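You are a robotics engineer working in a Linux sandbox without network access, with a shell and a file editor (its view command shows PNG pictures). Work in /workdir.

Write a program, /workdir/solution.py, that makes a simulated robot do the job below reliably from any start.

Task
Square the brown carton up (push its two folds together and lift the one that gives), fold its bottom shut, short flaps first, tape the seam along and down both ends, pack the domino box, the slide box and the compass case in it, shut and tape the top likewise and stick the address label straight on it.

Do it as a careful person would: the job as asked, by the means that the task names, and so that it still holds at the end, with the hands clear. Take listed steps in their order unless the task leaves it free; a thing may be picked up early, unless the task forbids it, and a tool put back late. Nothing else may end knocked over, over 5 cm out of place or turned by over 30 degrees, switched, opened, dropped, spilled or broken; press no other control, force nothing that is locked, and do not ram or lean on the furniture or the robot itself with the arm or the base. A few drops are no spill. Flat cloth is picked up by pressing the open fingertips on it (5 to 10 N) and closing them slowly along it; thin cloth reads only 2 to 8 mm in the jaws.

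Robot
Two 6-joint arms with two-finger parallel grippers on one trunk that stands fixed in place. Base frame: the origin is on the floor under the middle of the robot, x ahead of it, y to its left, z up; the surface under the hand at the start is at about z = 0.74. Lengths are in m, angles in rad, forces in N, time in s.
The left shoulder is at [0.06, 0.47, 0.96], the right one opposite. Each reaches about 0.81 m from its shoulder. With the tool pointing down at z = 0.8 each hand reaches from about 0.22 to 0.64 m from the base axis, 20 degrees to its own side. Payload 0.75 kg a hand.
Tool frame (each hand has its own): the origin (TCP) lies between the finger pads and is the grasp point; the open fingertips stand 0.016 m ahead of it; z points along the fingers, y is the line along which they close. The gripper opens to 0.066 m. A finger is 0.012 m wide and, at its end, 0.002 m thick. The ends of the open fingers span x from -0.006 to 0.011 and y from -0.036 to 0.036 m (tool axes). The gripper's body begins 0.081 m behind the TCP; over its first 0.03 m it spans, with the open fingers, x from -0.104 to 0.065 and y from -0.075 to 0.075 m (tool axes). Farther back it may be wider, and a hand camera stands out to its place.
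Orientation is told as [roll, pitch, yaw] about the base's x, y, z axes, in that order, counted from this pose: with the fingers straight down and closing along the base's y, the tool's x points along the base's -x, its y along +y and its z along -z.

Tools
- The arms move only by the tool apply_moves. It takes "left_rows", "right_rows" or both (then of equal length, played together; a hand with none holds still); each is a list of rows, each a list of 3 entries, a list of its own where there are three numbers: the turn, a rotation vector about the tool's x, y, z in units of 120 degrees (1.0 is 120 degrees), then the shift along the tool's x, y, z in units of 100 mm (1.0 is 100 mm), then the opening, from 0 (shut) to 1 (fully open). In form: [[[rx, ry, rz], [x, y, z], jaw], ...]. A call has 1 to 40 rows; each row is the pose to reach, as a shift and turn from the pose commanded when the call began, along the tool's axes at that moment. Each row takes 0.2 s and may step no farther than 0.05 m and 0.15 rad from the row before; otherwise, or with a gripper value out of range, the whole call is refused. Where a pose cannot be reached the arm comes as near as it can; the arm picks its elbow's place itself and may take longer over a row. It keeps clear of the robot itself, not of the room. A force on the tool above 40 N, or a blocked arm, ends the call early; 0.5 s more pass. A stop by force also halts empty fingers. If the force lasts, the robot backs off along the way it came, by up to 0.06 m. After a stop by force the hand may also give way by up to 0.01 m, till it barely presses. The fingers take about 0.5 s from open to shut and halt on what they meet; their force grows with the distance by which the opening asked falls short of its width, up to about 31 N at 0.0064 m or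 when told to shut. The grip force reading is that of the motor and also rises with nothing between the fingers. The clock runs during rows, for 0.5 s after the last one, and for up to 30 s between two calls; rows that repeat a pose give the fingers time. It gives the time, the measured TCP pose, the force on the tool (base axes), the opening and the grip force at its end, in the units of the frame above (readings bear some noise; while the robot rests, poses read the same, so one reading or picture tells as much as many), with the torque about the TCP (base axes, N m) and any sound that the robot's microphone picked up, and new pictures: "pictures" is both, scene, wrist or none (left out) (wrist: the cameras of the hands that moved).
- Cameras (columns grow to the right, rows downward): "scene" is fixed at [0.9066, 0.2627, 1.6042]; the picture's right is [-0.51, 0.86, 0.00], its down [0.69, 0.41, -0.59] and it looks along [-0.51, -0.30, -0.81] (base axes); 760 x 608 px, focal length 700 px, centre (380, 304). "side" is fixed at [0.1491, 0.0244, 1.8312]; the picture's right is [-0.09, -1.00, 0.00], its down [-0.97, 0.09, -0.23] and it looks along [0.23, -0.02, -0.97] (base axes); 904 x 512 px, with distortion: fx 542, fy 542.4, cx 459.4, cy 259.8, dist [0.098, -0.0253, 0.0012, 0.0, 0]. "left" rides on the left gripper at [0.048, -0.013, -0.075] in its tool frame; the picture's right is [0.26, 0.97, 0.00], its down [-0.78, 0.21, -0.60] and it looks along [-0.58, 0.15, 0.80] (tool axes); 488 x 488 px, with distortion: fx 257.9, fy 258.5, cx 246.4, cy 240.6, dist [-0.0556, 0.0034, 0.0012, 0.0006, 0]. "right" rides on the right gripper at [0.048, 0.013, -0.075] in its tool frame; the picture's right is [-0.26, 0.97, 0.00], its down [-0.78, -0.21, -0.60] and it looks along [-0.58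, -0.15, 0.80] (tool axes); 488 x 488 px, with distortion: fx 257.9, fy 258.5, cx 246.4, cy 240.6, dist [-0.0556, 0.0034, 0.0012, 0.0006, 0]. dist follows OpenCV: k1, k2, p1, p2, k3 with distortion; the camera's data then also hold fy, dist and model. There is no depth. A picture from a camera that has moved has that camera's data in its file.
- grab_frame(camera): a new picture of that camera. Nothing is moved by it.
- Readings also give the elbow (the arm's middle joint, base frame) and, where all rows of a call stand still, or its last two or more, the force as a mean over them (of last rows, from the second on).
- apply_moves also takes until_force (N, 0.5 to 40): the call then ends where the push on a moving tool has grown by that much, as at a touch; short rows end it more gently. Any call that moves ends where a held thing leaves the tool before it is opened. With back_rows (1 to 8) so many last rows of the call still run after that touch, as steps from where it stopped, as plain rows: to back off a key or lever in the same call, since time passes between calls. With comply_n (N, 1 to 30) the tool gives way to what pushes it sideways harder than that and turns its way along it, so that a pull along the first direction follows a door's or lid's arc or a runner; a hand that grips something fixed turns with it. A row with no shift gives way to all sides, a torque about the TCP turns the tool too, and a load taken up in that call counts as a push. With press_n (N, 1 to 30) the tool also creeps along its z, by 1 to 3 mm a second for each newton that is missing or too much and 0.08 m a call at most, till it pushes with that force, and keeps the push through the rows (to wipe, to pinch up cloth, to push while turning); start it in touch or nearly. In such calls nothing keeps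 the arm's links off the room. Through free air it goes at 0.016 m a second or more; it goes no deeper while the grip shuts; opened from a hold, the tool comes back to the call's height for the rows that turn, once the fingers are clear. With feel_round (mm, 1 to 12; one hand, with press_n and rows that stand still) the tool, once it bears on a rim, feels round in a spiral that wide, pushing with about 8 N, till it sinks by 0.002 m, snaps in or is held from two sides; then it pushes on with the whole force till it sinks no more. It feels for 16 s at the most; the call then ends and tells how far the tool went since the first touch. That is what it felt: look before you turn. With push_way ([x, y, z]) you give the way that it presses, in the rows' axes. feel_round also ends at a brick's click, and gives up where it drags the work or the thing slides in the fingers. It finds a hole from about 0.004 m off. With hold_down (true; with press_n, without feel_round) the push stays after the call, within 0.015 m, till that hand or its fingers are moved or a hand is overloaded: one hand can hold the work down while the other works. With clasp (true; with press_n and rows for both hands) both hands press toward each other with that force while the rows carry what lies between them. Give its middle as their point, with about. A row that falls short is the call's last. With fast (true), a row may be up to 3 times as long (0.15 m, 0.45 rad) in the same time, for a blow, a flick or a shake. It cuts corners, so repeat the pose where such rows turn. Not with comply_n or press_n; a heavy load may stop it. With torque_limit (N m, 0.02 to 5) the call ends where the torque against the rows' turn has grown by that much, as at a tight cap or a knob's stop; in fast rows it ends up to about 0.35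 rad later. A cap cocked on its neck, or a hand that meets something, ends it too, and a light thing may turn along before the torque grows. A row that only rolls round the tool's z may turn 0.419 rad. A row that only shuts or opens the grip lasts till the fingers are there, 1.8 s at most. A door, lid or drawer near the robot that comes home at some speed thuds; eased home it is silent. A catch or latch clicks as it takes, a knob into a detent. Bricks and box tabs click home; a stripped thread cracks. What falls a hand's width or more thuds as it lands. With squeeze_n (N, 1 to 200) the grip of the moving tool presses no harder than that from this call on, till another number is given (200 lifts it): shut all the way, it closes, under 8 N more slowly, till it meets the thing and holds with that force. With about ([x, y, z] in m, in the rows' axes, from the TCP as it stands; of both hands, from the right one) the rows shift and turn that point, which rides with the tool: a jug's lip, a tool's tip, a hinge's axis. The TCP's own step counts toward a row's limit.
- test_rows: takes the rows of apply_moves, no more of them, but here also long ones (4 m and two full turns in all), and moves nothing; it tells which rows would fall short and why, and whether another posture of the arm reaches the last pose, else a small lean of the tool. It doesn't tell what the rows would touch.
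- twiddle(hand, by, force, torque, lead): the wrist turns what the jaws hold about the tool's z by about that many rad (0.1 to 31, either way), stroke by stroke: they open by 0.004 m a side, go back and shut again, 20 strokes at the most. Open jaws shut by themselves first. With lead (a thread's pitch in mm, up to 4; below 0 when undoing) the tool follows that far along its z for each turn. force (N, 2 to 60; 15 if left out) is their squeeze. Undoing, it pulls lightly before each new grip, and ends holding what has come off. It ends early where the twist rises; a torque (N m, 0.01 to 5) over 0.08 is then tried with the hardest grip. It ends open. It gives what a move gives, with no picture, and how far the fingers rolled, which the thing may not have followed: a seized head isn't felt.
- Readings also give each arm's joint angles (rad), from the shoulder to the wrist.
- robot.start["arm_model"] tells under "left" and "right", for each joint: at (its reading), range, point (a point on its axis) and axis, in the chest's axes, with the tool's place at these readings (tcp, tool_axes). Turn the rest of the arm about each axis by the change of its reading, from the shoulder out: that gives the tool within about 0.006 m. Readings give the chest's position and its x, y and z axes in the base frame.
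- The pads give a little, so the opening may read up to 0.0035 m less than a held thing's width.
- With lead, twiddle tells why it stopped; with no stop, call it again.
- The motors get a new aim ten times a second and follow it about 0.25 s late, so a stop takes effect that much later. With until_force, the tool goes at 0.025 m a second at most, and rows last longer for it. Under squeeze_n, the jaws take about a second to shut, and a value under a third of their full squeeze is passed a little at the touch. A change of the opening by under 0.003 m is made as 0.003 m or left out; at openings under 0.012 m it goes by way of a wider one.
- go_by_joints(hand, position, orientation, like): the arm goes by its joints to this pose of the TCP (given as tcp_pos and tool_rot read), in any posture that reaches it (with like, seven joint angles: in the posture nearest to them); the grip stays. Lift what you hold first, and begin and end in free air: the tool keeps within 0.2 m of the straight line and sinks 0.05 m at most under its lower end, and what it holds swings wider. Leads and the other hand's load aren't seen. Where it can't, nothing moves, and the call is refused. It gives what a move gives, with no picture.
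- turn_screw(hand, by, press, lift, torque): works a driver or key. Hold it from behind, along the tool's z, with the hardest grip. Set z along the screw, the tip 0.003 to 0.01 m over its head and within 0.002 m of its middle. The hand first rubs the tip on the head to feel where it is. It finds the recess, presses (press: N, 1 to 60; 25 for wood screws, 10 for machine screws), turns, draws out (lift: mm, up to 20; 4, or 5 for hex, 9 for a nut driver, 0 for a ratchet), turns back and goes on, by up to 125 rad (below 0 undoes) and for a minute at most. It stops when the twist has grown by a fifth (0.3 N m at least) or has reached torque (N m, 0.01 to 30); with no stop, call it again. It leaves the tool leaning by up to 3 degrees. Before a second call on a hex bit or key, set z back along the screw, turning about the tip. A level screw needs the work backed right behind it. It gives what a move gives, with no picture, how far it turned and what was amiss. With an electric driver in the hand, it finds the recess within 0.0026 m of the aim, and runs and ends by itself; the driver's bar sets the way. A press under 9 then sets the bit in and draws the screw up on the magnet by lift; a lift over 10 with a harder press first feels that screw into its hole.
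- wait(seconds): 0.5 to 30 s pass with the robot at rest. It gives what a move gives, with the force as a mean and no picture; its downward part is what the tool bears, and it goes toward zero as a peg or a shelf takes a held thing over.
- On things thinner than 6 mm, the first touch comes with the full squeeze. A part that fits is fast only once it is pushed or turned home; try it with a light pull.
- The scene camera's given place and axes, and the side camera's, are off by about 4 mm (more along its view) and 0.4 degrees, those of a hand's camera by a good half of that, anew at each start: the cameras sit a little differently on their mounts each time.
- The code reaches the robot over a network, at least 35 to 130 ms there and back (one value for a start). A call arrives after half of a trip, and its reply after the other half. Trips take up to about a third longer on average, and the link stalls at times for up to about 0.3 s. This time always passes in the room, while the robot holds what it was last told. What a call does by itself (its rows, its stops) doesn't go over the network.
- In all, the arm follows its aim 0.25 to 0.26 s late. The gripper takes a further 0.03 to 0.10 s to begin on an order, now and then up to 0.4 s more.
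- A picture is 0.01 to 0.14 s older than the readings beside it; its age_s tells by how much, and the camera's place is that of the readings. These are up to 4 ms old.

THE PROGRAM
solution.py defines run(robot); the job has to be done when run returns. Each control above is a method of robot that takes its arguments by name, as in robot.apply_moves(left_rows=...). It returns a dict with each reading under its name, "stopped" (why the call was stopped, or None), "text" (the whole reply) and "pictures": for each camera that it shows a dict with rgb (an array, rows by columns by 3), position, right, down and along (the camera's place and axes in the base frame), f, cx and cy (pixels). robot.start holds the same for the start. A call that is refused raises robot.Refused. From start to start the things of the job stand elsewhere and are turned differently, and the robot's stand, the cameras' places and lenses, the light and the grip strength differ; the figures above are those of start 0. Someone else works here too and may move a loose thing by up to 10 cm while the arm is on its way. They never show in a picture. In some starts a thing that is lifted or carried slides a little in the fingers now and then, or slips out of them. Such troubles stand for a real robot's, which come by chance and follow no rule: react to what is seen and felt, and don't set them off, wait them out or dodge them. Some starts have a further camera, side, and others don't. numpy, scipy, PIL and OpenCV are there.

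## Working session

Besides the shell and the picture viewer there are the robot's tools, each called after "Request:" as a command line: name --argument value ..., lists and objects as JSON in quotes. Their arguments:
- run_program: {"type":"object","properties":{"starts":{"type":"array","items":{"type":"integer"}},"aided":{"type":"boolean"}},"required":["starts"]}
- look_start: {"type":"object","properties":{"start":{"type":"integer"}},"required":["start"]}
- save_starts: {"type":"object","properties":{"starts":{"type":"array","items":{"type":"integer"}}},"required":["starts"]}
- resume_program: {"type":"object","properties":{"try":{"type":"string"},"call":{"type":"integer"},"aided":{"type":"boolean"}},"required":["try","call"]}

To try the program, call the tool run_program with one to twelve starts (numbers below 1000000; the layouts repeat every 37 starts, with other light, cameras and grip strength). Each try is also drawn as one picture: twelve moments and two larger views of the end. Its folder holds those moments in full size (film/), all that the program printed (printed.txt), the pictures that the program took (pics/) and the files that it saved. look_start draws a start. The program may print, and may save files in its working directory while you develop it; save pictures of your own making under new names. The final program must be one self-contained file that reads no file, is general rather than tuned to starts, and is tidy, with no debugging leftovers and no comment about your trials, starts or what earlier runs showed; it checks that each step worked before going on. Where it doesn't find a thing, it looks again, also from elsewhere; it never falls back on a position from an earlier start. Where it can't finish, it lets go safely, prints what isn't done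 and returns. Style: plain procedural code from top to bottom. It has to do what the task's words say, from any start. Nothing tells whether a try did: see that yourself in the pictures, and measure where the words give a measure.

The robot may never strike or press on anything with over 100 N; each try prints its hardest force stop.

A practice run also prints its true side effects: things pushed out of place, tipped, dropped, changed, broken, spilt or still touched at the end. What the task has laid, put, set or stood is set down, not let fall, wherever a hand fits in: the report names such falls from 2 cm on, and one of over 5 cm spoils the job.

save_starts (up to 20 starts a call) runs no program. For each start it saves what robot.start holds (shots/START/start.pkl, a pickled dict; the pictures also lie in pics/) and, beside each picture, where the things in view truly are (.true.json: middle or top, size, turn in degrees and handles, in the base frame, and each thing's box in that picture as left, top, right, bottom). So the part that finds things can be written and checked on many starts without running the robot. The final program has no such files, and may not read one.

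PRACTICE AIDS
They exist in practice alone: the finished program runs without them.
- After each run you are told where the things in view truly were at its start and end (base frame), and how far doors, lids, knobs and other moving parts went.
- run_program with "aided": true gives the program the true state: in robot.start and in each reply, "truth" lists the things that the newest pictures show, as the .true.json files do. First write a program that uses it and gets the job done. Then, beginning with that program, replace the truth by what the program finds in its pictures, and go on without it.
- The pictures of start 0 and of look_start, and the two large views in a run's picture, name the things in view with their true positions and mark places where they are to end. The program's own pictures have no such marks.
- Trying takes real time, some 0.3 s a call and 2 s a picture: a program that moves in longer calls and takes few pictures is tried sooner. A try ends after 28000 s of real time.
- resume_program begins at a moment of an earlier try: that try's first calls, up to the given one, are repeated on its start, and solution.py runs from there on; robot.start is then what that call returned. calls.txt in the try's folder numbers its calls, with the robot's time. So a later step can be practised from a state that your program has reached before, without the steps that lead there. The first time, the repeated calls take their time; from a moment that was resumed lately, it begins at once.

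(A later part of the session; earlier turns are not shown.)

```bash
cd /workdir/dev && cat p2_see.py
```

```text
# ----------------------------------------------------------------- cameras

FIXED_PRIOR = np.r_[[0.005] * 3, np.radians([0.4] * 3)]
TABLE_COLOUR, CARD_COLOUR = np.array([119, 100, 84]), np.array([188, 150, 104])


def view(name, picture):
    """A picture with what is needed to place its camera."""
    axes = np.column_stack([picture['right'], picture['down'], picture['along']])
    u, _, vt = np.linalg.svd(axes)
    v = {'name': name, 'rgb': np.asarray(picture['rgb'], np.float32) * S['gain'].get(name, 1), 'told': pose(picture['position'], u @ vt),
         'f': np.array([picture['f'], picture.get('fy', picture['f'])]),
         'c': np.array([picture['cx'], picture['cy']]), 'dist': np.array(picture.get('dist', np.zeros(5)), float),
         'q': {hand: joints(hand) for hand in HANDS}, 'width': {hand: width(hand) for hand in HANDS}}
    if name in HANDS:
        v['told'] = inv(read_pose(name, LINK['last'])) @ v['told']
    v['T'] = camera_pose(v, S['cal'][name])
    return v


def camera_pose(v, cal):
    if v['name'] in HANDS:
        return fk(v['name'], v['q'][v['name']], cal) @ v['told'] @ small(cal[12:])
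    return v['told'] @ small(cal)


def look(*names):
    return [view(name, call('grab_frame', camera=name)['pictures'][name]) for name in names]


def fixed_cameras():
    return [name for name in ('side', 'scene') if name in S['cal']]


def project(v, points, T=None):
    T = v['T'] if T is None else T
    p = (np.asarray(points, float) - T[:3, 3]) @ T[:3, :3]
    z = np.maximum(p[..., 2], 1e-4)
    x, y = p[..., 0] / z, p[..., 1] / z
    k1, k2, p1, p2, k3 = v['dist']
    r = np.minimum(x * x + y * y, 3.0)
    g = 1 + r * (k1 + r * (k2 + r * k3))
    return np.stack([x * g + 2 * p1 * x * y + p2 * (r + 2 * x * x),
                     y * g + p1 * (r + 2 * y * y) + 2 * p2 * x * y], -1) * v['f'] + v['c']


def inside(v, pixels, border=0):
    rows, cols = v['rgb'].shape[:2]
    return np.all((pixels >= border) & (pixels <= [cols - 1 - border, rows - 1 - border]), -1)


def rays(v, pixels):
    K = np.array([[v['f'][0], 0, v['c'][0]], [0, v['f'][1], v['c'][1]], [0, 0, 1]])
    xy = cv2.undistortPoints(np.asarray(pixels, float).reshape(-1, 1, 2), K, v['dist'])[:, 0]
    return np.c_[xy, np.ones(len(xy))] @ v['T'][:3, :3].T


def on_level(v, pixels, z):
    d = rays(v, pixels)
    return v['T'][:3, 3] + d * ((z - v['T'][2, 3]) / d[:, 2:])


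def sample(image, pixels):
    """Image values at fractional pixels."""
    flat = pixels.reshape(-1, 2)[:, ::-1].T
    if image.ndim == 2:
        return map_coordinates(image, flat, order=1, mode='nearest').reshape(pixels.shape[:-1])
    return np.stack([sample(image[..., k], pixels) for k in range(image.shape[2])], -1)


def hsv(rgb):
    rgb = np.asarray(rgb, np.float32)
    out = cv2.cvtColor(rgb.reshape(-1, 1, 3) / 255, cv2.COLOR_RGB2HSV).reshape(rgb.shape)
    return out[..., 0], out[..., 1], out[..., 2]


def balance(views, points, colour, rank=50):
    """Set a camera's colour balance so that these points, at that rank of yellowness, have the given colour."""
    seen = []
    for v in views:
        pixels = project(v, points)
        seen.append(sample(v['rgb'], pixels[inside(v, pixels, 2) & ~behind_arms(v, points, 0.015)]))
    seen = np.vstack(seen) + 1
    seen = seen[(seen[:, 0] > 1.03 * seen[:, 1]) & (seen[:, 1] > seen[:, 2])]
    if len(seen) < 20:
        return
    seen = seen[np.argsort(seen[:, 1] / seen[:, 2])][len(seen) * (rank - 20) // 100:len(seen) * (rank + 20) // 100]
    gain = (colour / (np.median(seen / seen[:, 1:2], 0) * np.median(seen[:, 1]))).astype(np.float32)
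    S['gain'][views[0]['name']] = S['gain'].get(views[0]['name'], 1) * gain
    for v in views:
        v['rgb'] = v['rgb'] * gain
        v.pop('soft', None)


def is_card(rgb):
    r, g, b = np.moveaxis(np.log(rgb + 1), -1, 0)
    return (r - g > 0.11) & (r - g < 0.36) & (g - b > 0.26) & (g - b < 0.62) & (g > 3.8)


def is_robot(rgb):
    _, s, v = hsv(rgb)
    return (v < 0.17) | ((s < 0.14) & (v < 0.5))


def arm_balls(hand, q, opening):
    """An arm and its hand as balls: centres and radii. The fingers' balls come first."""
    F = chain(hand, q)
    parts = [[x, side * (opening / 2 + y), z, r] for side in (-1, 1) for x, y, z, r in (
        (0.002, 0.002, 0.011, 0.006), (0.002, 0.005, 0, 0.010), (0.002, 0.008, -0.014, 0.014),
        (0.002, 0.012, -0.031, 0.019), (-0.012, 0.016, -0.052, 0.017), (0.014, 0.016, -0.052, 0.017),
        (0, 0.016, -0.07, 0.02))]
    parts += [[x, y, -0.089, 0.018] for x in (-0.017, 0.017) for y in (-0.062, -0.035, 0, 0.035, 0.062)]
    parts += [[0.054, 0.013 * SIGN[hand], -0.081, 0.013], [-0.084, 0, -0.117, 0.029], [-0.045, 0, -0.12, 0.018],
              [0, 0, -0.12, 0.032], [0, 0, -0.155, 0.036], [0, 0, -0.195, 0.04]]
    parts = np.array(parts)
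    fore = apply(F[2], [[0, 0, z] for z in np.arange(0, 0.28, 0.034)])
    upper = apply(F[1], [[0, 0, z] for z in np.arange(0, 0.31, 0.05)])
    return np.vstack([apply(F[5], parts[:, :3]), fore, upper]), np.r_[parts[:, 3], [0.038] * 9, [0.045] * 7]


def behind_arms(v, points, slack=0.004):
    """Which points the arms hide from a camera."""
    eye = v['T'][:3, 3]
    d = points - eye
    far = np.linalg.norm(d, axis=1)
    hidden = np.zeros(len(points), bool)
    for hand in HANDS:
        centres, radii = arm_balls(hand, v['q'][hand], v['width'][hand])
        if hand == v['name']:
            centres, radii = centres[:14], radii[:14] - slack
        along = (d / far[:, None]) @ (centres - eye).T
        off = np.sum((centres - eye) ** 2, 1) - along ** 2
        hidden |= np.any((along > 0) & (along < far[:, None]) & (off < (radii + slack) ** 2), 1)
    return hidden


def hits(eye, points, poses, halves):
    """For the ray to each point and each block: at what share of the way it enters (inf if never)."""
    R = poses[:, :3, :3]
    o = np.einsum('bi,bij->bj', eye - poses[:, :3, 3], R)
    d = np.einsum('ni,bij->nbj', points - eye, R) + 1e-12
    a, b = (-halves - o) / d, (halves - o) / d
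    enter, leave = np.minimum(a, b).max(2), np.maximum(a, b).min(2)
    return np.where((enter < leave) & (enter > 0), enter, np.inf)


def block_corners(poses, halves):
    signs = np.array([[i, j, k] for i in (-1, 1) for j in (-1, 1) for k in (-1, 1)])
    return np.array([apply(T, signs * half) for T, half in zip(poses, halves)])


def level_map(v, image, centre, reach, z, cell):
    """An image resampled on a level plane; zero where the camera doesn't see it."""
    ticks = np.arange(-round(reach / cell), round(reach / cell) + 1) * cell
    points = np.stack(np.broadcast_arrays(centre[0] + ticks[None], centre[1] + ticks[:, None], z), -1)
    pixels = project(v, points).astype(np.float32)
    return cv2.remap(image.astype(np.float32), pixels[..., 0], pixels[..., 1], cv2.INTER_LINEAR)


def colour_votes(v, colour):
    """Per pixel: 1 for the colour, -1 for another, 0 where the robot is."""
    rgb = cv2.GaussianBlur(v['rgb'], (0, 0), 1.0)
    votes = np.where(colour(rgb), 1.0, -1.0)
    arms = np.zeros(votes.shape, np.uint8)
    for hand in HANDS:
        centres, radii = arm_balls(hand, v['q'][hand], v['width'][hand])
        depths = (centres - v['T'][:3, 3]) @ v['T'][:3, 2]
        for pixel, radius, depth in zip(project(v, centres), radii, depths):
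            if depth > 0.02 and np.abs(pixel).max() < 3000:
                cv2.circle(arms, tuple(pixel.astype(int).tolist()), int((radius + 0.012) / depth * v['f'][0]), 1, -1)
    _, s, value = hsv(rgb)
    votes[(arms > 0) & (votes < 0) & ((s < 0.22) | (value < 0.3))] = 0
    return votes


def search(views, votes, solids, centre, reach, yaws, cell=0.004):
    """Best place on the table for a shape (convex solids about its foot): x, y, yaw, match."""
    z = TABLE + np.mean([solid[:, 2].mean() for solid in solids])
    half = int(1.5 * max(np.abs(solid).max() for solid in solids) / cell) + 10
    maps = [level_map(v, vote, centre, reach + half * cell, z, cell) for v, vote in zip(views, votes)]
    best = (0, 0, 0, -np.inf)
    for yaw in yaws:
        score, total = 0, 0
        for v, seen in zip(views, maps):
            eye, mask = v['T'][:3, 3], np.zeros((2 * half + 1,) * 2, np.uint8)
            for solid in solids:
                d = apply(planar(*centre[:2], yaw), solid) - eye
                flat = (eye + d * (z - eye[2]) / d[:, 2:])[:, :2] - centre[:2]
                hull = cv2.convexHull(np.round((flat / cell + half) * 8).astype(np.int32))
                cv2.fillConvexPoly(mask, hull, 1, shift=3)
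            halo = cv2.dilate(mask, np.ones((9, 9), np.uint8)) - mask
            template = mask / mask.sum() - 0.6 * halo / halo.sum()
            score = score + cv2.matchTemplate(seen, template.astype(np.float32), cv2.TM_CCORR)
            total += 1.6
        row, col = np.unravel_index(np.argmax(score), score.shape)
        if score[row, col] / total > best[3]:
            middle = (len(score) - 1) / 2
            best = (centre[0] + (col - middle) * cell, centre[1] + (row - middle) * cell, yaw, score[row, col] / total)
    return best


def find_edges(v, points, outward, along, colour, window):
    """Near each projected edge point, the step out of the colour: pixel, normal, found, could be seen."""
    if 'soft' not in v:
        v['soft'] = cv2.GaussianBlur(v['rgb'].astype(np.float32), (0, 0), 0.8)
    pixels = project(v, points)
    t = project(v, points + 1e-3 * along) - pixels
    n = t[:, ::-1] * [1, -1] / (np.linalg.norm(t, axis=1)[:, None] + 1e-9)
    n *= np.where(np.sum(n * (project(v, points + 1e-3 * outward) - pixels), 1) < 0, -1, 1)[:, None]
    offsets = np.arange(-2 * window - 6, 2 * window + 7) / 2
    line = pixels[:, None] + offsets[:, None] * n[:, None]
    profile = sample(v['soft'], line)
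    own, robot, shown = colour(profile), is_robot(profile), inside(v, line, 1)
    a, b = profile[:, 4:-8], profile[:, 8:-4]
    step = np.linalg.norm(a - b, axis=2) / (np.linalg.norm(a + b, axis=2) / 2 + 60)
    valid = own[:, :-12] & shown[:, :-12] & shown[:, 12:] & ~(robot[:, 12:] & (window > 5))
    score = step * valid * np.where(own[:, 12:], 0.7, 1) * np.exp(-0.5 * (offsets[6:-6] / window) ** 2)
    k = np.clip(score.argmax(1), 1, score.shape[1] - 2)
    low, top, high = (step[np.arange(len(k)), k + i] for i in (-1, 0, 1))
    found = (score[np.arange(len(k)), k] > 0.035) & (top >= 0.97 * low) & (top >= 0.97 * high)
    fine = np.clip((high - low) / (2 * np.maximum(2 * top - low - high, 1e-6)), -1, 1)
    middle = len(offsets) // 2
    return pixels + (offsets[6:-6][k] + fine / 2)[:, None] * n, n, found, shown[:, middle] & ~robot[:, middle - 6]


def refine(views, model, outline, x, sigma, windows, cameras=None):
    """Fit the numbers x of a model to edges. Gives x, its spread and each view's share of edges found.

    model(x) gives the poses of its bodies, outline(poses, view, window) the edge points to look for.
    """
    x, start, free = np.array(x, float), np.array(x, float), np.flatnonzero(sigma)
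    sigma = np.asarray(sigma, float)[free]
    cameras = cameras or (lambda _: [v['T'] for v in views])
    for window in windows:
        poses, matches = model(x), []
        for v, T in zip(views, cameras(x)):
            v['T'] = T
            body, local, outward, along, colour = outline(poses, v, window)
            points, outward, along = (np.einsum('nij,nj->ni', poses[body, :3, :3], a) for a in (local, outward, along))
            pixels, n, found, shown = find_edges(v, points + poses[body, :3, 3], outward, along, colour, window)
            matches.append((body[found], np.c_[local, np.ones(len(local))][found], pixels[found], n[found], shown.sum()))

        def misses(x):
            poses = model(x)
            return [np.sum((project(v, np.einsum('nij,nj->ni', poses[body, :3], local), T) - pixels) * n, 1)
                    for v, T, (body, local, pixels, n, _) in zip(views, cameras(x), matches)]

        r = np.concatenate(misses(x))
        J = np.column_stack([(np.concatenate(misses(x + 1e-5 * np.eye(len(x))[j])) - r) / 1e-5 for j in free]) * sigma
        now, change = (x - start)[free] / sigma, np.zeros(len(free))
        for scale in np.geomspace(window, max(0.7, window / 6), 8):
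            w = 0.5 / (1 + ((r + J @ change) / scale) ** 2) ** 2 / max(1.0, scale)
            H = J.T @ (w[:, None] * J) + np.eye(len(free))
            change = -np.linalg.solve(H, J.T @ (w * r) + now)
        x[free] += change * sigma
    spread = np.zeros(len(x))
    spread[free] = np.sqrt(np.diag(np.linalg.inv(H))) * sigma
    counts = np.array([[np.sum(np.abs(r) < 1.5), match[4]] for r, match in zip(misses(x), matches)])
    for v, T in zip(views, cameras(x)):
        v['T'] = T
    return x, spread, counts


def face_edges(poses, halves, v, faces, spacing):
    """Points along the rims of faces (block, axis, side) that the camera sees, and whether a block lies beyond."""
    body, local, outward, along = [], [], [], []
    for b, axis, side in faces:
        for k in range(3):
            if k != axis:
                m = 3 - k - axis
                count = max(2, int(2 * halves[b, m] / spacing))
                for s in (-1, 1):
                    p = np.zeros((count, 3))
                    p[:, axis], p[:, k] = side * halves[b, axis], s * halves[b, k]
                    p[:, m] = np.linspace(-1, 1, count) * (halves[b, m] - 0.005)
                    body += [b] * count
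                    local.append(p)
                    outward += [s * np.eye(3)[k]] * count
                    along += [np.eye(3)[m]] * count
    body, local, outward, along = np.array(body), np.vstack(local), np.array(outward), np.array(along)
    eye = v['T'][:3, 3]
    points, inner, outer = (np.einsum('nij,nj->ni', poses[body, :3, :3], local + d * outward) + poses[body, :3, 3]
                            for d in (0, -0.003, 0.007))
    keep = inside(v, project(v, points), 2) & ((points - eye) @ v['T'][:3, 2] > 0.02) & ~behind_arms(v, points)
    keep &= (hits(eye, inner, poses, halves).min(1) > 0.995) & (hits(eye, points, poses, halves * 0.98).min(1) > 0.98)
    beyond = hits(eye, outer, poses, halves)
    return body[keep], local[keep], outward[keep], along[keep], beyond[keep]


# -------------------------------------------------------------- the carton

LENGTH, BREADTH, HEIGHT, CARD, FLAP = 0.2205, 0.150, 0.096, 0.0035, 0.0755
# The carton's x runs along its long walls, its z toward its bottom. The walls are front (-y), right,
# back and left. Its shape is the angle of its corners, then the inward angles of the four bottom
# flaps and the four top flaps.
FLAT = np.r_[np.radians(2), np.zeros(8)]
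ON_FRONT = np.column_stack([X, Z, -Y])
PLATES = np.array([[LENGTH / 2, HEIGHT / 2, CARD / 2], [BREADTH / 2, HEIGHT / 2 - CARD, CARD / 2]] * 2
                  + [[LENGTH / 2 - 0.003, FLAP / 2, CARD / 2], [BREADTH / 2 - 0.003, FLAP / 2, CARD / 2]] * 4)


def plates(T, shape):
    """Poses of the four walls and eight flaps; each has its z outward and its y toward the bottom."""
    slant = np.array([np.cos(shape[0]), np.sin(shape[0]), 0])
    runs = [X, slant, -X, -slant]
    middles = [-slant * BREADTH / 2, X * LENGTH / 2, slant * BREADTH / 2, -X * LENGTH / 2]
    out = []
    for run, middle in zip(runs, middles):
        normal = np.array([run[1], -run[0], 0])
        out.append(T @ pose(middle + normal * CARD / 2, np.column_stack([run, Z, normal])))
    for k, angle in enumerate(shape[1:]):
        end = 1 if k < 4 else -1
        hinge = pose([0, end * PLATES[k % 4, 1], 0], turn([-end * angle, 0, 0]))
        out.append(out[k % 4] @ hinge @ pose([0, end * FLAP / 2, 0]))
    return np.array(out)


def carton_outline(poses, v, window):
    """Edges of the carton to look for: at first only its outline, later also the clear edges within."""
    eye = v['T'][:3, 3]
    facing = np.einsum('bi,bi->b', eye - poses[:, :3, 3], poses[:, :3, 2])
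    facing /= np.linalg.norm(eye - poses[:, :3, 3], axis=1)
    faces = [(b, 2, np.sign(f)) for b, f in enumerate(facing) if abs(f) > 0.12]
    body, local, outward, along, beyond = face_edges(poses, PLATES, v, faces, 0.012)
    keep = np.isinf(beyond.min(1))
    if window <= 5:
        other = poses[beyond.argmin(1), :3, 2]
        hinged = np.where(body < 4, outward[:, 0] == 0, outward[:, 1] * np.where(body < 8, 1, -1) < 0)
        creased = np.abs(np.sum(other * poses[body, :3, 2], 1)) < 0.8
        keep |= creased | ((body >= 4) & ~hinged)
    return body[keep], local[keep], outward[keep], along[keep], is_card


def lying(x, y, yaw, corner):
    """The carton's pose when it lies on its front wall, with its middle over x, y."""
    return planar(x, y, yaw, TABLE + CARD + BREADTH / 2 * np.sin(corner)) @ pose(R=ON_FRONT)


def find_flat_carton(views):
    """x, y and yaw of the flat carton, with its short top panel toward the robot's left."""
    solids = block_corners(plates(lying(0, 0, 0, FLAT[0]), FLAT), PLATES) - TABLE * Z
    for v in views:
        balance([v], lattice((0.25, 0.65), (-0.5, 0.45), TABLE, 40), TABLE_COLOUR, 30)
    votes = [colour_votes(v, is_card) for v in views]
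    x, y, yaw, _ = search(views, votes, solids, np.array([0.42, 0.0]), 0.26, np.radians(np.arange(-170, -10, 5)), 0.006)
    return search(views, votes, solids, np.array([x, y]), 0.02, yaw + np.radians(np.arange(-4, 5)))


def calibrate(groups, places, windows):
    """Fit arms and cameras to groups of pictures, each of the flat carton at one place."""
    names = list(S['cal'])
    priors = [ARM_PRIOR if name in HANDS else FIXED_PRIOR for name in names]
    cuts = np.cumsum([len(prior) for prior in priors])
    views = [v for group in groups for v in group]
    for k, group in enumerate(groups):
        for v in group:
            v['group'] = k

    def model(x):
        return np.vstack([plates(lying(*place, FLAT[0]), FLAT) for place in x[cuts[-1]:].reshape(-1, 3)])

    def outline(poses, v, window):
        body, *rest = carton_outline(poses[12 * v['group']:12 * v['group'] + 12], v, window)
        return body + 12 * v['group'], *rest

    def cameras(x):
        cal = dict(zip(names, np.split(x, cuts)))
        return [camera_pose(v, cal[v['name']]) for v in views]

    start = np.r_[np.zeros(cuts[-1]), np.ravel(places)]
    x, spread, counts = refine(views, model, outline, start, np.r_[np.concatenate(priors), [0.02, 0.02, 0.05] * len(groups)],
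                               windows, cameras)
    S['cal'] = dict(zip(names, np.split(x, cuts)))
    return x[cuts[-1]:].reshape(-1, 3), spread, counts
```

```bash
cd /workdir/dev && cat p3_plan.py p4_start.py p5_carton.py
```

```text
# ---------------------------------------------------------------- planning

FURNITURE = [(pose([0.7, 0, TABLE - 0.1]), np.array([0.6, 1.2, 0.1])),
             (pose([0, 0, 0.73]), np.array([0.175, 0.7, 0.1]))]


def obstacles(skip=()):
    """Poses and half sizes of the blocks that the arms keep off."""
    blocks = [] if 'table' in skip else list(FURNITURE)
    for name, (poses, halves) in S['things'].items():
        if name not in skip:
            blocks += zip(poses, halves)
    return np.array([T for T, _ in blocks]), np.array([half for _, half in blocks])


def distances(centres, radii, blocks):
    poses, halves = blocks
    d = np.abs(np.einsum('nbi,bij->nbj', centres[:, None] - poses[:, :3, 3], poses[:, :3, :3])) - halves
    return np.linalg.norm(np.maximum(d, 0), axis=2) + np.minimum(d.max(2), 0) - radii[:, None]


def loaded_balls(hand, q, jaw=None):
    centres, radii = arm_balls(hand, q, 0.066 * (S['jaw'][hand] if jaw is None else jaw))
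    if hand in S['load']:
        load = S['load'][hand]
        return np.vstack([centres, apply(fk(hand, q), load[:, :3])]), np.r_[radii, load[:, 3]]
    return centres, radii


def clearance(hand, q, blocks, jaw=None, other=None, first=0):
    """Least distance of an arm, from its ball number `first` on, to the blocks and the other arm's balls."""
    centres, radii = loaded_balls(hand, q, jaw)
    least = distances(centres[first:], radii[first:], blocks).min()
    if other is not None:
        least = min(least, np.min(cdist(centres, other[0]) - radii[:, None] - other[1]) - 0.005)
    return least


def other_arm(hand):
    other = HANDS[hand == 'left']
    return loaded_balls(other, S['aim'][other])


def travel(hand, goal, jaw=None, room=0.02, skip=()):
    """Bring an arm to a posture on a way that is clear of everything known."""
    start, blocks, other = S['aim'][hand], obstacles(skip), other_arm(hand)
    wide = max(S['jaw'][hand], jaw or 0)
    nodes = [start, goal]
    ends = [clearance(hand, q, blocks, wide, other) for q in nodes]
    for q in (start, goal):
        T = fk(hand, q)
        for way in (Z, -T[:3, 2], unit(Z - X), unit(Z - SIGN[hand] * Y)):
            nodes += [nearest(hand, shifted(T, d * way), q) for d in (0.04, 0.09, 0.16)]
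    rng = np.random.default_rng(0)
    for t in rng.random(40):
        nodes.append(np.r_[rng.uniform([-0.2, -0.7, 0.7], [1.1, 0.3, 1.9]), (start + t * (goal - start))[3:]])
    nodes = np.array(nodes[:2] + [q for q in nodes[2:] if q is not None and clearance(hand, q, blocks, wide, other) > room])

    def free(a, b):
        count = int(np.max(np.abs(b - a) * [40, 40, 35, 15, 18, 10])) + 2
        for t in np.linspace(0, 1, count + 1)[1:-1]:
            q = a + t * (b - a)
            need = min(room, *(end - 0.002 + 0.05 * np.abs(q - node).max() for end, node in zip(ends, nodes)))
            if clearance(hand, q, blocks, wide, other) < need:
                return False
        return True

    cost, checked = cdist(*[nodes * [2, 2, 2, 1, 1, 0.5]] * 2) + 0.1, set()
    while True:
        lengths, before = dijkstra(cost, indices=0, return_predecessors=True)
        if np.isinf(lengths[1]):
            raise Failed('no clear way for the %s arm' % hand)
        way = [1]
        while way[0] != 0:
            way.insert(0, before[way[0]])
        for leg in zip(way, way[1:]):
            if leg not in checked and not free(*nodes[list(leg)]):
                cost[leg] = 0
                break
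            checked.add(leg)
        else:
            break
    if not swing({hand: list(nodes[way[1:]])}, None if jaw is None else {hand: jaw}):
        raise Failed('the %s arm was stopped on its way' % hand)
    if np.abs(joints(hand) - goal).max() > 0.3:
        log('POSTURE', joints(hand), goal)  # DEV
        resync(hand, goal)


def reach(hand, T, jaw=None, **options):
    """Travel to a tool pose, in the posture nearest to the present one."""
    q = nearest(hand, T, S['aim'][hand])
    if q is None:
        raise Failed('the %s arm does not reach' % hand)
    travel(hand, q, jaw, **options)


def park(*hands):
    for hand in hands or HANDS:
        travel(hand, np.array([0.15, -0.35, 1.65, 0, 1.6, 0.15]), None if hand in S['load'] else 1)


def camera_on(hand, eye, target, up):
    """Tool pose that lets the hand's camera look from eye at target, seen above the fingers."""
    camera = pose(eye, frame(np.asarray(target) - eye, -np.asarray(up, float)) @ rot(X, -14))
    return camera @ inv(S['mount'][hand])


def settle(within=0.0015, tries=3, **goals):
    """Correct the commands until the hands truly are at these poses."""
    for _ in range(tries):
        errors = {hand: T[:3, 3] - tool(hand)[:3, 3] for hand, T in goals.items()}
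        fixes = {hand: shifted(aimed(hand), np.clip(e, -0.01, 0.01)) for hand, e in errors.items() if np.abs(e).max() > within}
        if not fixes:
            break
        move(**fixes)


def rate(hand, poses, blocks, jaw, other=None, first=0):
    """The best joint path through the poses, with a mark for its room to the joints' ends and to the blocks."""
    best = (-np.inf, None)
    poses = poses[:1] + subdivide({hand: poses}, 0.08, 0.3)[hand]
    for start in postures(hand, poses[0]):
        path = follow(hand, poses, start)
        if path is not None:
            joint_room = min(0.4, *(min(margin(q), abs(q[4]) - 0.1) for q in path))
            room = min(0.4, *(20 * clearance(hand, q, blocks, jaw, other, first) for q in path))
            effort = 0.02 * np.abs(path[0] - S['aim'][hand]).max() + 0.15 * (start[4] < 0)
            best = max(best, (min(joint_room, room) + 0.1 * (joint_room + room) - effort, path), key=lambda b: b[0])
    return best


def watch(target, hands=HANDS, distance=0.36):
    """Bring the hands' cameras to where they see the target from their own sides."""
    for hand in hands:
        blocks, other, options = obstacles(), other_arm(hand), []
        for side in (55, 75, 95):
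            for height in (35, 50):
                way = rot(Z, SIGN[hand] * side) @ rot(Y, height) @ -X
                for up in (-Z, unit(-Z - X), -X):
                    T = camera_on(hand, target + distance * way, target, up)
                    options.append(rate(hand, [T], blocks, 1, other))
        travel(hand, max(options, key=lambda o: o[0])[1][0], 1)


# -------------------------------------------------------------- getting ready

def begin(robot):
    LINK.update(robot=robot, last=robot.start)
    for name, picture in robot.start['pictures'].items():
        S['cal'][name] = np.zeros(18 if name in HANDS else 6)
    for hand in HANDS:
        S['mount'][hand] = view(hand, robot.start['pictures'][hand])['told']
        S['jaw'][hand] = 1.0
        resync(hand)
    S['things']['board'] = ([pose([0.74, 0, 0.84], rot(Y, 30))], [np.array([0.07, 0.4, 0.2])])
    S['things']['unknown'] = ([pose([0.5, 0, TABLE])], [np.array([0.3, 0.7, 0.08])])


def survey_postures(hand, target, count):
    """Postures that show the target to the hand's camera and differ as much as can be."""
    rng, blocks, other, found = np.random.default_rng(1), obstacles(), other_arm(hand), []
    while len(found) < 150:
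        eye = target + rng.uniform([-0.2, -0.22, 0.17], [0.12, 0.22, 0.36])
        T = camera_on(hand, eye, target + rng.uniform(-0.05, 0.05, 3) * [1, 1, 0], rng.normal(size=3))
        found += [q for q in postures(hand, T) if margin(q) > 0.2 and q[4] > 0.35 and abs(q[3]) < 1.7
                  and clearance(hand, q, blocks, 1, other) > 0.025]
    found = np.array(found)
    spaced = found / found.std(0)
    chosen = [0]
    while len(chosen) < count:
        chosen.append(cdist(spaced, spaced[chosen]).min(1).argmax())
    return sorted(found[chosen], key=lambda q: q[5] + q[3])


def learn_arms():
    """Find the flat carton and calibrate both arms and all cameras on it."""
    park()
    fixed = look(*fixed_cameras())
    place = find_flat_carton(fixed)
    views = list(fixed)
    face = apply(planar(*place[:3]), lattice((-0.14, 0.14), (-0.08, 0.08), 0.008))
    for v in fixed:
        balance([v], face, CARD_COLOUR)
    for hand in HANDS:
        own = []
        for q in survey_postures(hand, np.r_[place[:2], TABLE], 11):
            travel(hand, q)
            own += look(hand)
        park(hand)
        balance(own, face, CARD_COLOUR)
        views += own
    places, spread, counts = calibrate([views], [place[:3]], [40, 30, 20, 10, 5, 3, 3])
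    log(place, places, counts.T, *[np.r_[np.degrees(S['cal'][h][:6]), S['cal'][h][6:9] * 1000] for h in HANDS], sep='\n')  # DEV
    S['flat'] = places[0]
    return views


# ------------------------------------------------------- moving the carton

BOTTOM_UP, UPRIGHT = np.eye(3), rot(X, 180)


def note_carton(T, shape=None):
    S['carton'] = T
    if shape is not None:
        S['shape'] = np.array(shape, float)
    S['things']['carton'] = (plates(T, S['shape']), PLATES)


def on_table(T, lift=0.0, shape=None):
    lowest = block_corners(plates(T, S['shape'] if shape is None else shape), PLATES)[..., 2].min()
    return shifted(T, (TABLE + lift - lowest) * Z)


def fit_carton(views, doubt, reach=0.12):
    """Find the carton near where it should be, and its shape within the doubt (degrees) about each angle."""
    T = S['carton']
    solids = block_corners(plates(T, S['shape']), PLATES) - np.r_[T[:2, 3], TABLE]
    fixed = [v for v in views if v['name'] not in HANDS]
    votes = [colour_votes(v, is_card) for v in fixed]
    x, y, yaw, match = search(fixed, votes, solids, T[:2, 3], reach, np.radians(np.arange(-40, 41, 4)), 0.005)
    T = pose([x, y, T[2, 3]], turn(yaw * Z) @ T[:3, :3])

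    def placed(x):
        return pose(T[:3, 3] + x[:3], turn(x[3:6]) @ T[:3, :3])

    sigma = np.r_[0.01, 0.01, 0.001, 0.004, 0.004, 0.06, np.radians(doubt)]
    x, spread, counts = refine(views, lambda x: plates(placed(x), x[6:]), carton_outline,
                               np.r_[np.zeros(6), S['shape']], sigma, [16, 12, 8, 5, 3, 3])
    note_carton(placed(x), x[6:])
    report_carton(views, match, spread, counts)  # DEV
    return counts[:, 0].sum() / max(1, counts[:, 1].sum())


def find_carton(doubt=(6,) + (5,) * 8):
    watch(S['carton'][:3, 3])
    return fit_carton(look(*fixed_cameras(), *HANDS), doubt)


def on_wall(wall, spot, azimuth, slope, roll):
    """Tool pose, in the carton's frame, that sets both fingertips on a wall, where the spot faces it."""
    face = wall @ pose([*(spot @ wall[:3, :2]), CARD / 2], rot(Z, azimuth))
    R = frame(rot(Y, 90 - slope) @ -Z, roll * Y)
    return face @ tip([0, 0, 0.0055 * np.cos(np.radians(slope))], R)


def carry(goal, walls, push=7, lift=0.025):
    """Clasp the carton between both hands by two walls (the left hand's first) and set it down in another pose."""
    start, shape = S['carton'], S['shape'].copy()
    square = np.r_[np.pi / 2, shape[1:]]
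    steps = int(gap(start, goal)[1] / 0.25) + 3
    way = [start] + [on_table(between(start, goal, t), lift) for t in np.linspace(0, 1, steps)] + [on_table(goal, -0.001)]
    spot = np.clip(0.2 * start[2, :3], -0.035, 0.035) * [1, 1, 0.2]
    before, after = plates(np.eye(4), shape), plates(np.eye(4), square)
    blocks, poses, normals = obstacles(['carton']), {}, {}
    for hand, wall in zip(HANDS, walls):
        options = []
        for hold in [(spot, azimuth, slope, roll) for azimuth in range(0, 360, 15) for slope in (40, 50, 60) for roll in (1, -1)]:
            path = [shifted(start @ on_wall(before[wall], *hold), 0.02 * start[:3, :3] @ before[wall, :3, 2]),
                    start @ on_wall(before[wall], *hold)] + [T @ on_wall(after[wall], *hold) for T in way[1:]]
            path.append(shifted(path[-1], 0.03 * goal[:3, :3] @ after[wall, :3, 2]))
            if max(T[2, 2] for T in path) < -0.2:
                mark, joints_path = rate(hand, path, blocks, 0.85)
                if joints_path is not None:
                    own = clearance(hand, joints_path[1], (plates(start, shape), PLATES), 0.85, first=14)
                    options.append((min(mark, 30 * own), joints_path[0], path, hold))
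        mark, q, poses[hand], hold = max(options, key=lambda o: o[0], default=(-1, None, None, None))
        log('carry', hand, mark, hold)  # DEV
        if mark < 0.05:
            raise Failed('the %s arm can not turn the carton' % hand)
        travel(hand, q, 0.85, 0.012)
        normals[hand] = after[wall, :3, 2]
    if LINK.get('film'): peek()  # DEV
    for k, T in enumerate(way):
        forces = {hand: -push * T[:3, :3] @ normals[hand] for hand in HANDS}
        if k == 0:
            move(*(poses[hand][1] for hand in HANDS), step=0.006)
        move(*(poses[hand][k + 1] for hand in HANDS), forces=forces, step=0.012, angle=0.06, rows=4)
        if LINK.get('film'): peek()  # DEV
    note_carton(on_table(goal), square)
    move(forces={hand: np.zeros(3) for hand in HANDS}, rows=4)
    move(*(poses[hand][-1] for hand in HANDS), step=0.01)


def hold_wall(wall, end, roll, along, depth=0.084):
    """Tool pose that pinches a wall through the open flap at one end (1: bottom, -1: top)."""
    return wall @ tip([along, end * (HEIGHT / 2 + FLAP - depth), 0], frame(-end * Y, roll * Z))


def shift_carton(goal, end, walls=(0, 2), lift=0.025):
    """Take the carton by a long wall with one hand and set it down in another pose."""
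    start, shape = S['carton'], S['shape'].copy()
    square = np.r_[np.pi / 2, shape[1:]]
    before, after = plates(start, shape), plates(np.eye(4), square)
    blocks, options = obstacles(['carton']), []
    for wall, goal in [(wall, goal @ pose(R=rot(Z, half))) for wall in walls for half in (0, 180)]:
        hanging = before[wall] @ inv(after[wall])
        steps = int(gap(hanging, goal)[1] / 0.25) + 3
        way = [on_table(between(hanging, goal, t), lift, square) for t in np.linspace(0, 1, steps)] + [on_table(goal, 0, square)]
        for hand in HANDS:
            for hold in [(end, roll, along) for roll in (1, -1) for along in (0, -0.035, 0.035, -0.07, 0.07)]:
                path = [hold_wall(before[wall], *hold, depth) for depth in (-0.015, 0.04, 0.084)]
                path += [hold_wall(T @ after[wall], *hold) for T in way]
                path.append(hold_wall(way[-1] @ after[wall], *hold, -0.012))
                options.append((*rate(hand, path, blocks, 0.5), hand, path, goal))
    mark, postures_, hand, path, goal = max(options, key=lambda o: o[0])
    log('shift', [(i, o[2], round(float(o[0]), 2)) for i, o in enumerate(options) if o[0] > -1])  # DEV
    if mark < 0.05:
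        raise Failed('no arm can move the carton')
    park(HANDS[hand == 'left'])
    travel(hand, postures_[0], 0.5, 0.012)
    move(**{hand: path[1:3]}, step=0.012)
    settle(**{hand: path[2]})
    grip(**{hand: 0})
    move(**{hand: path[3]}, step=0.01)
    move(**{hand: path[4:-2]}, step=0.015, angle=0.06)
    move(**{hand: path[-2]}, step=0.005)
    note_carton(on_table(goal, 0, square), square)
    grip(**{hand: 0.4})
    move(**{hand: path[-1]}, step=0.012)
```

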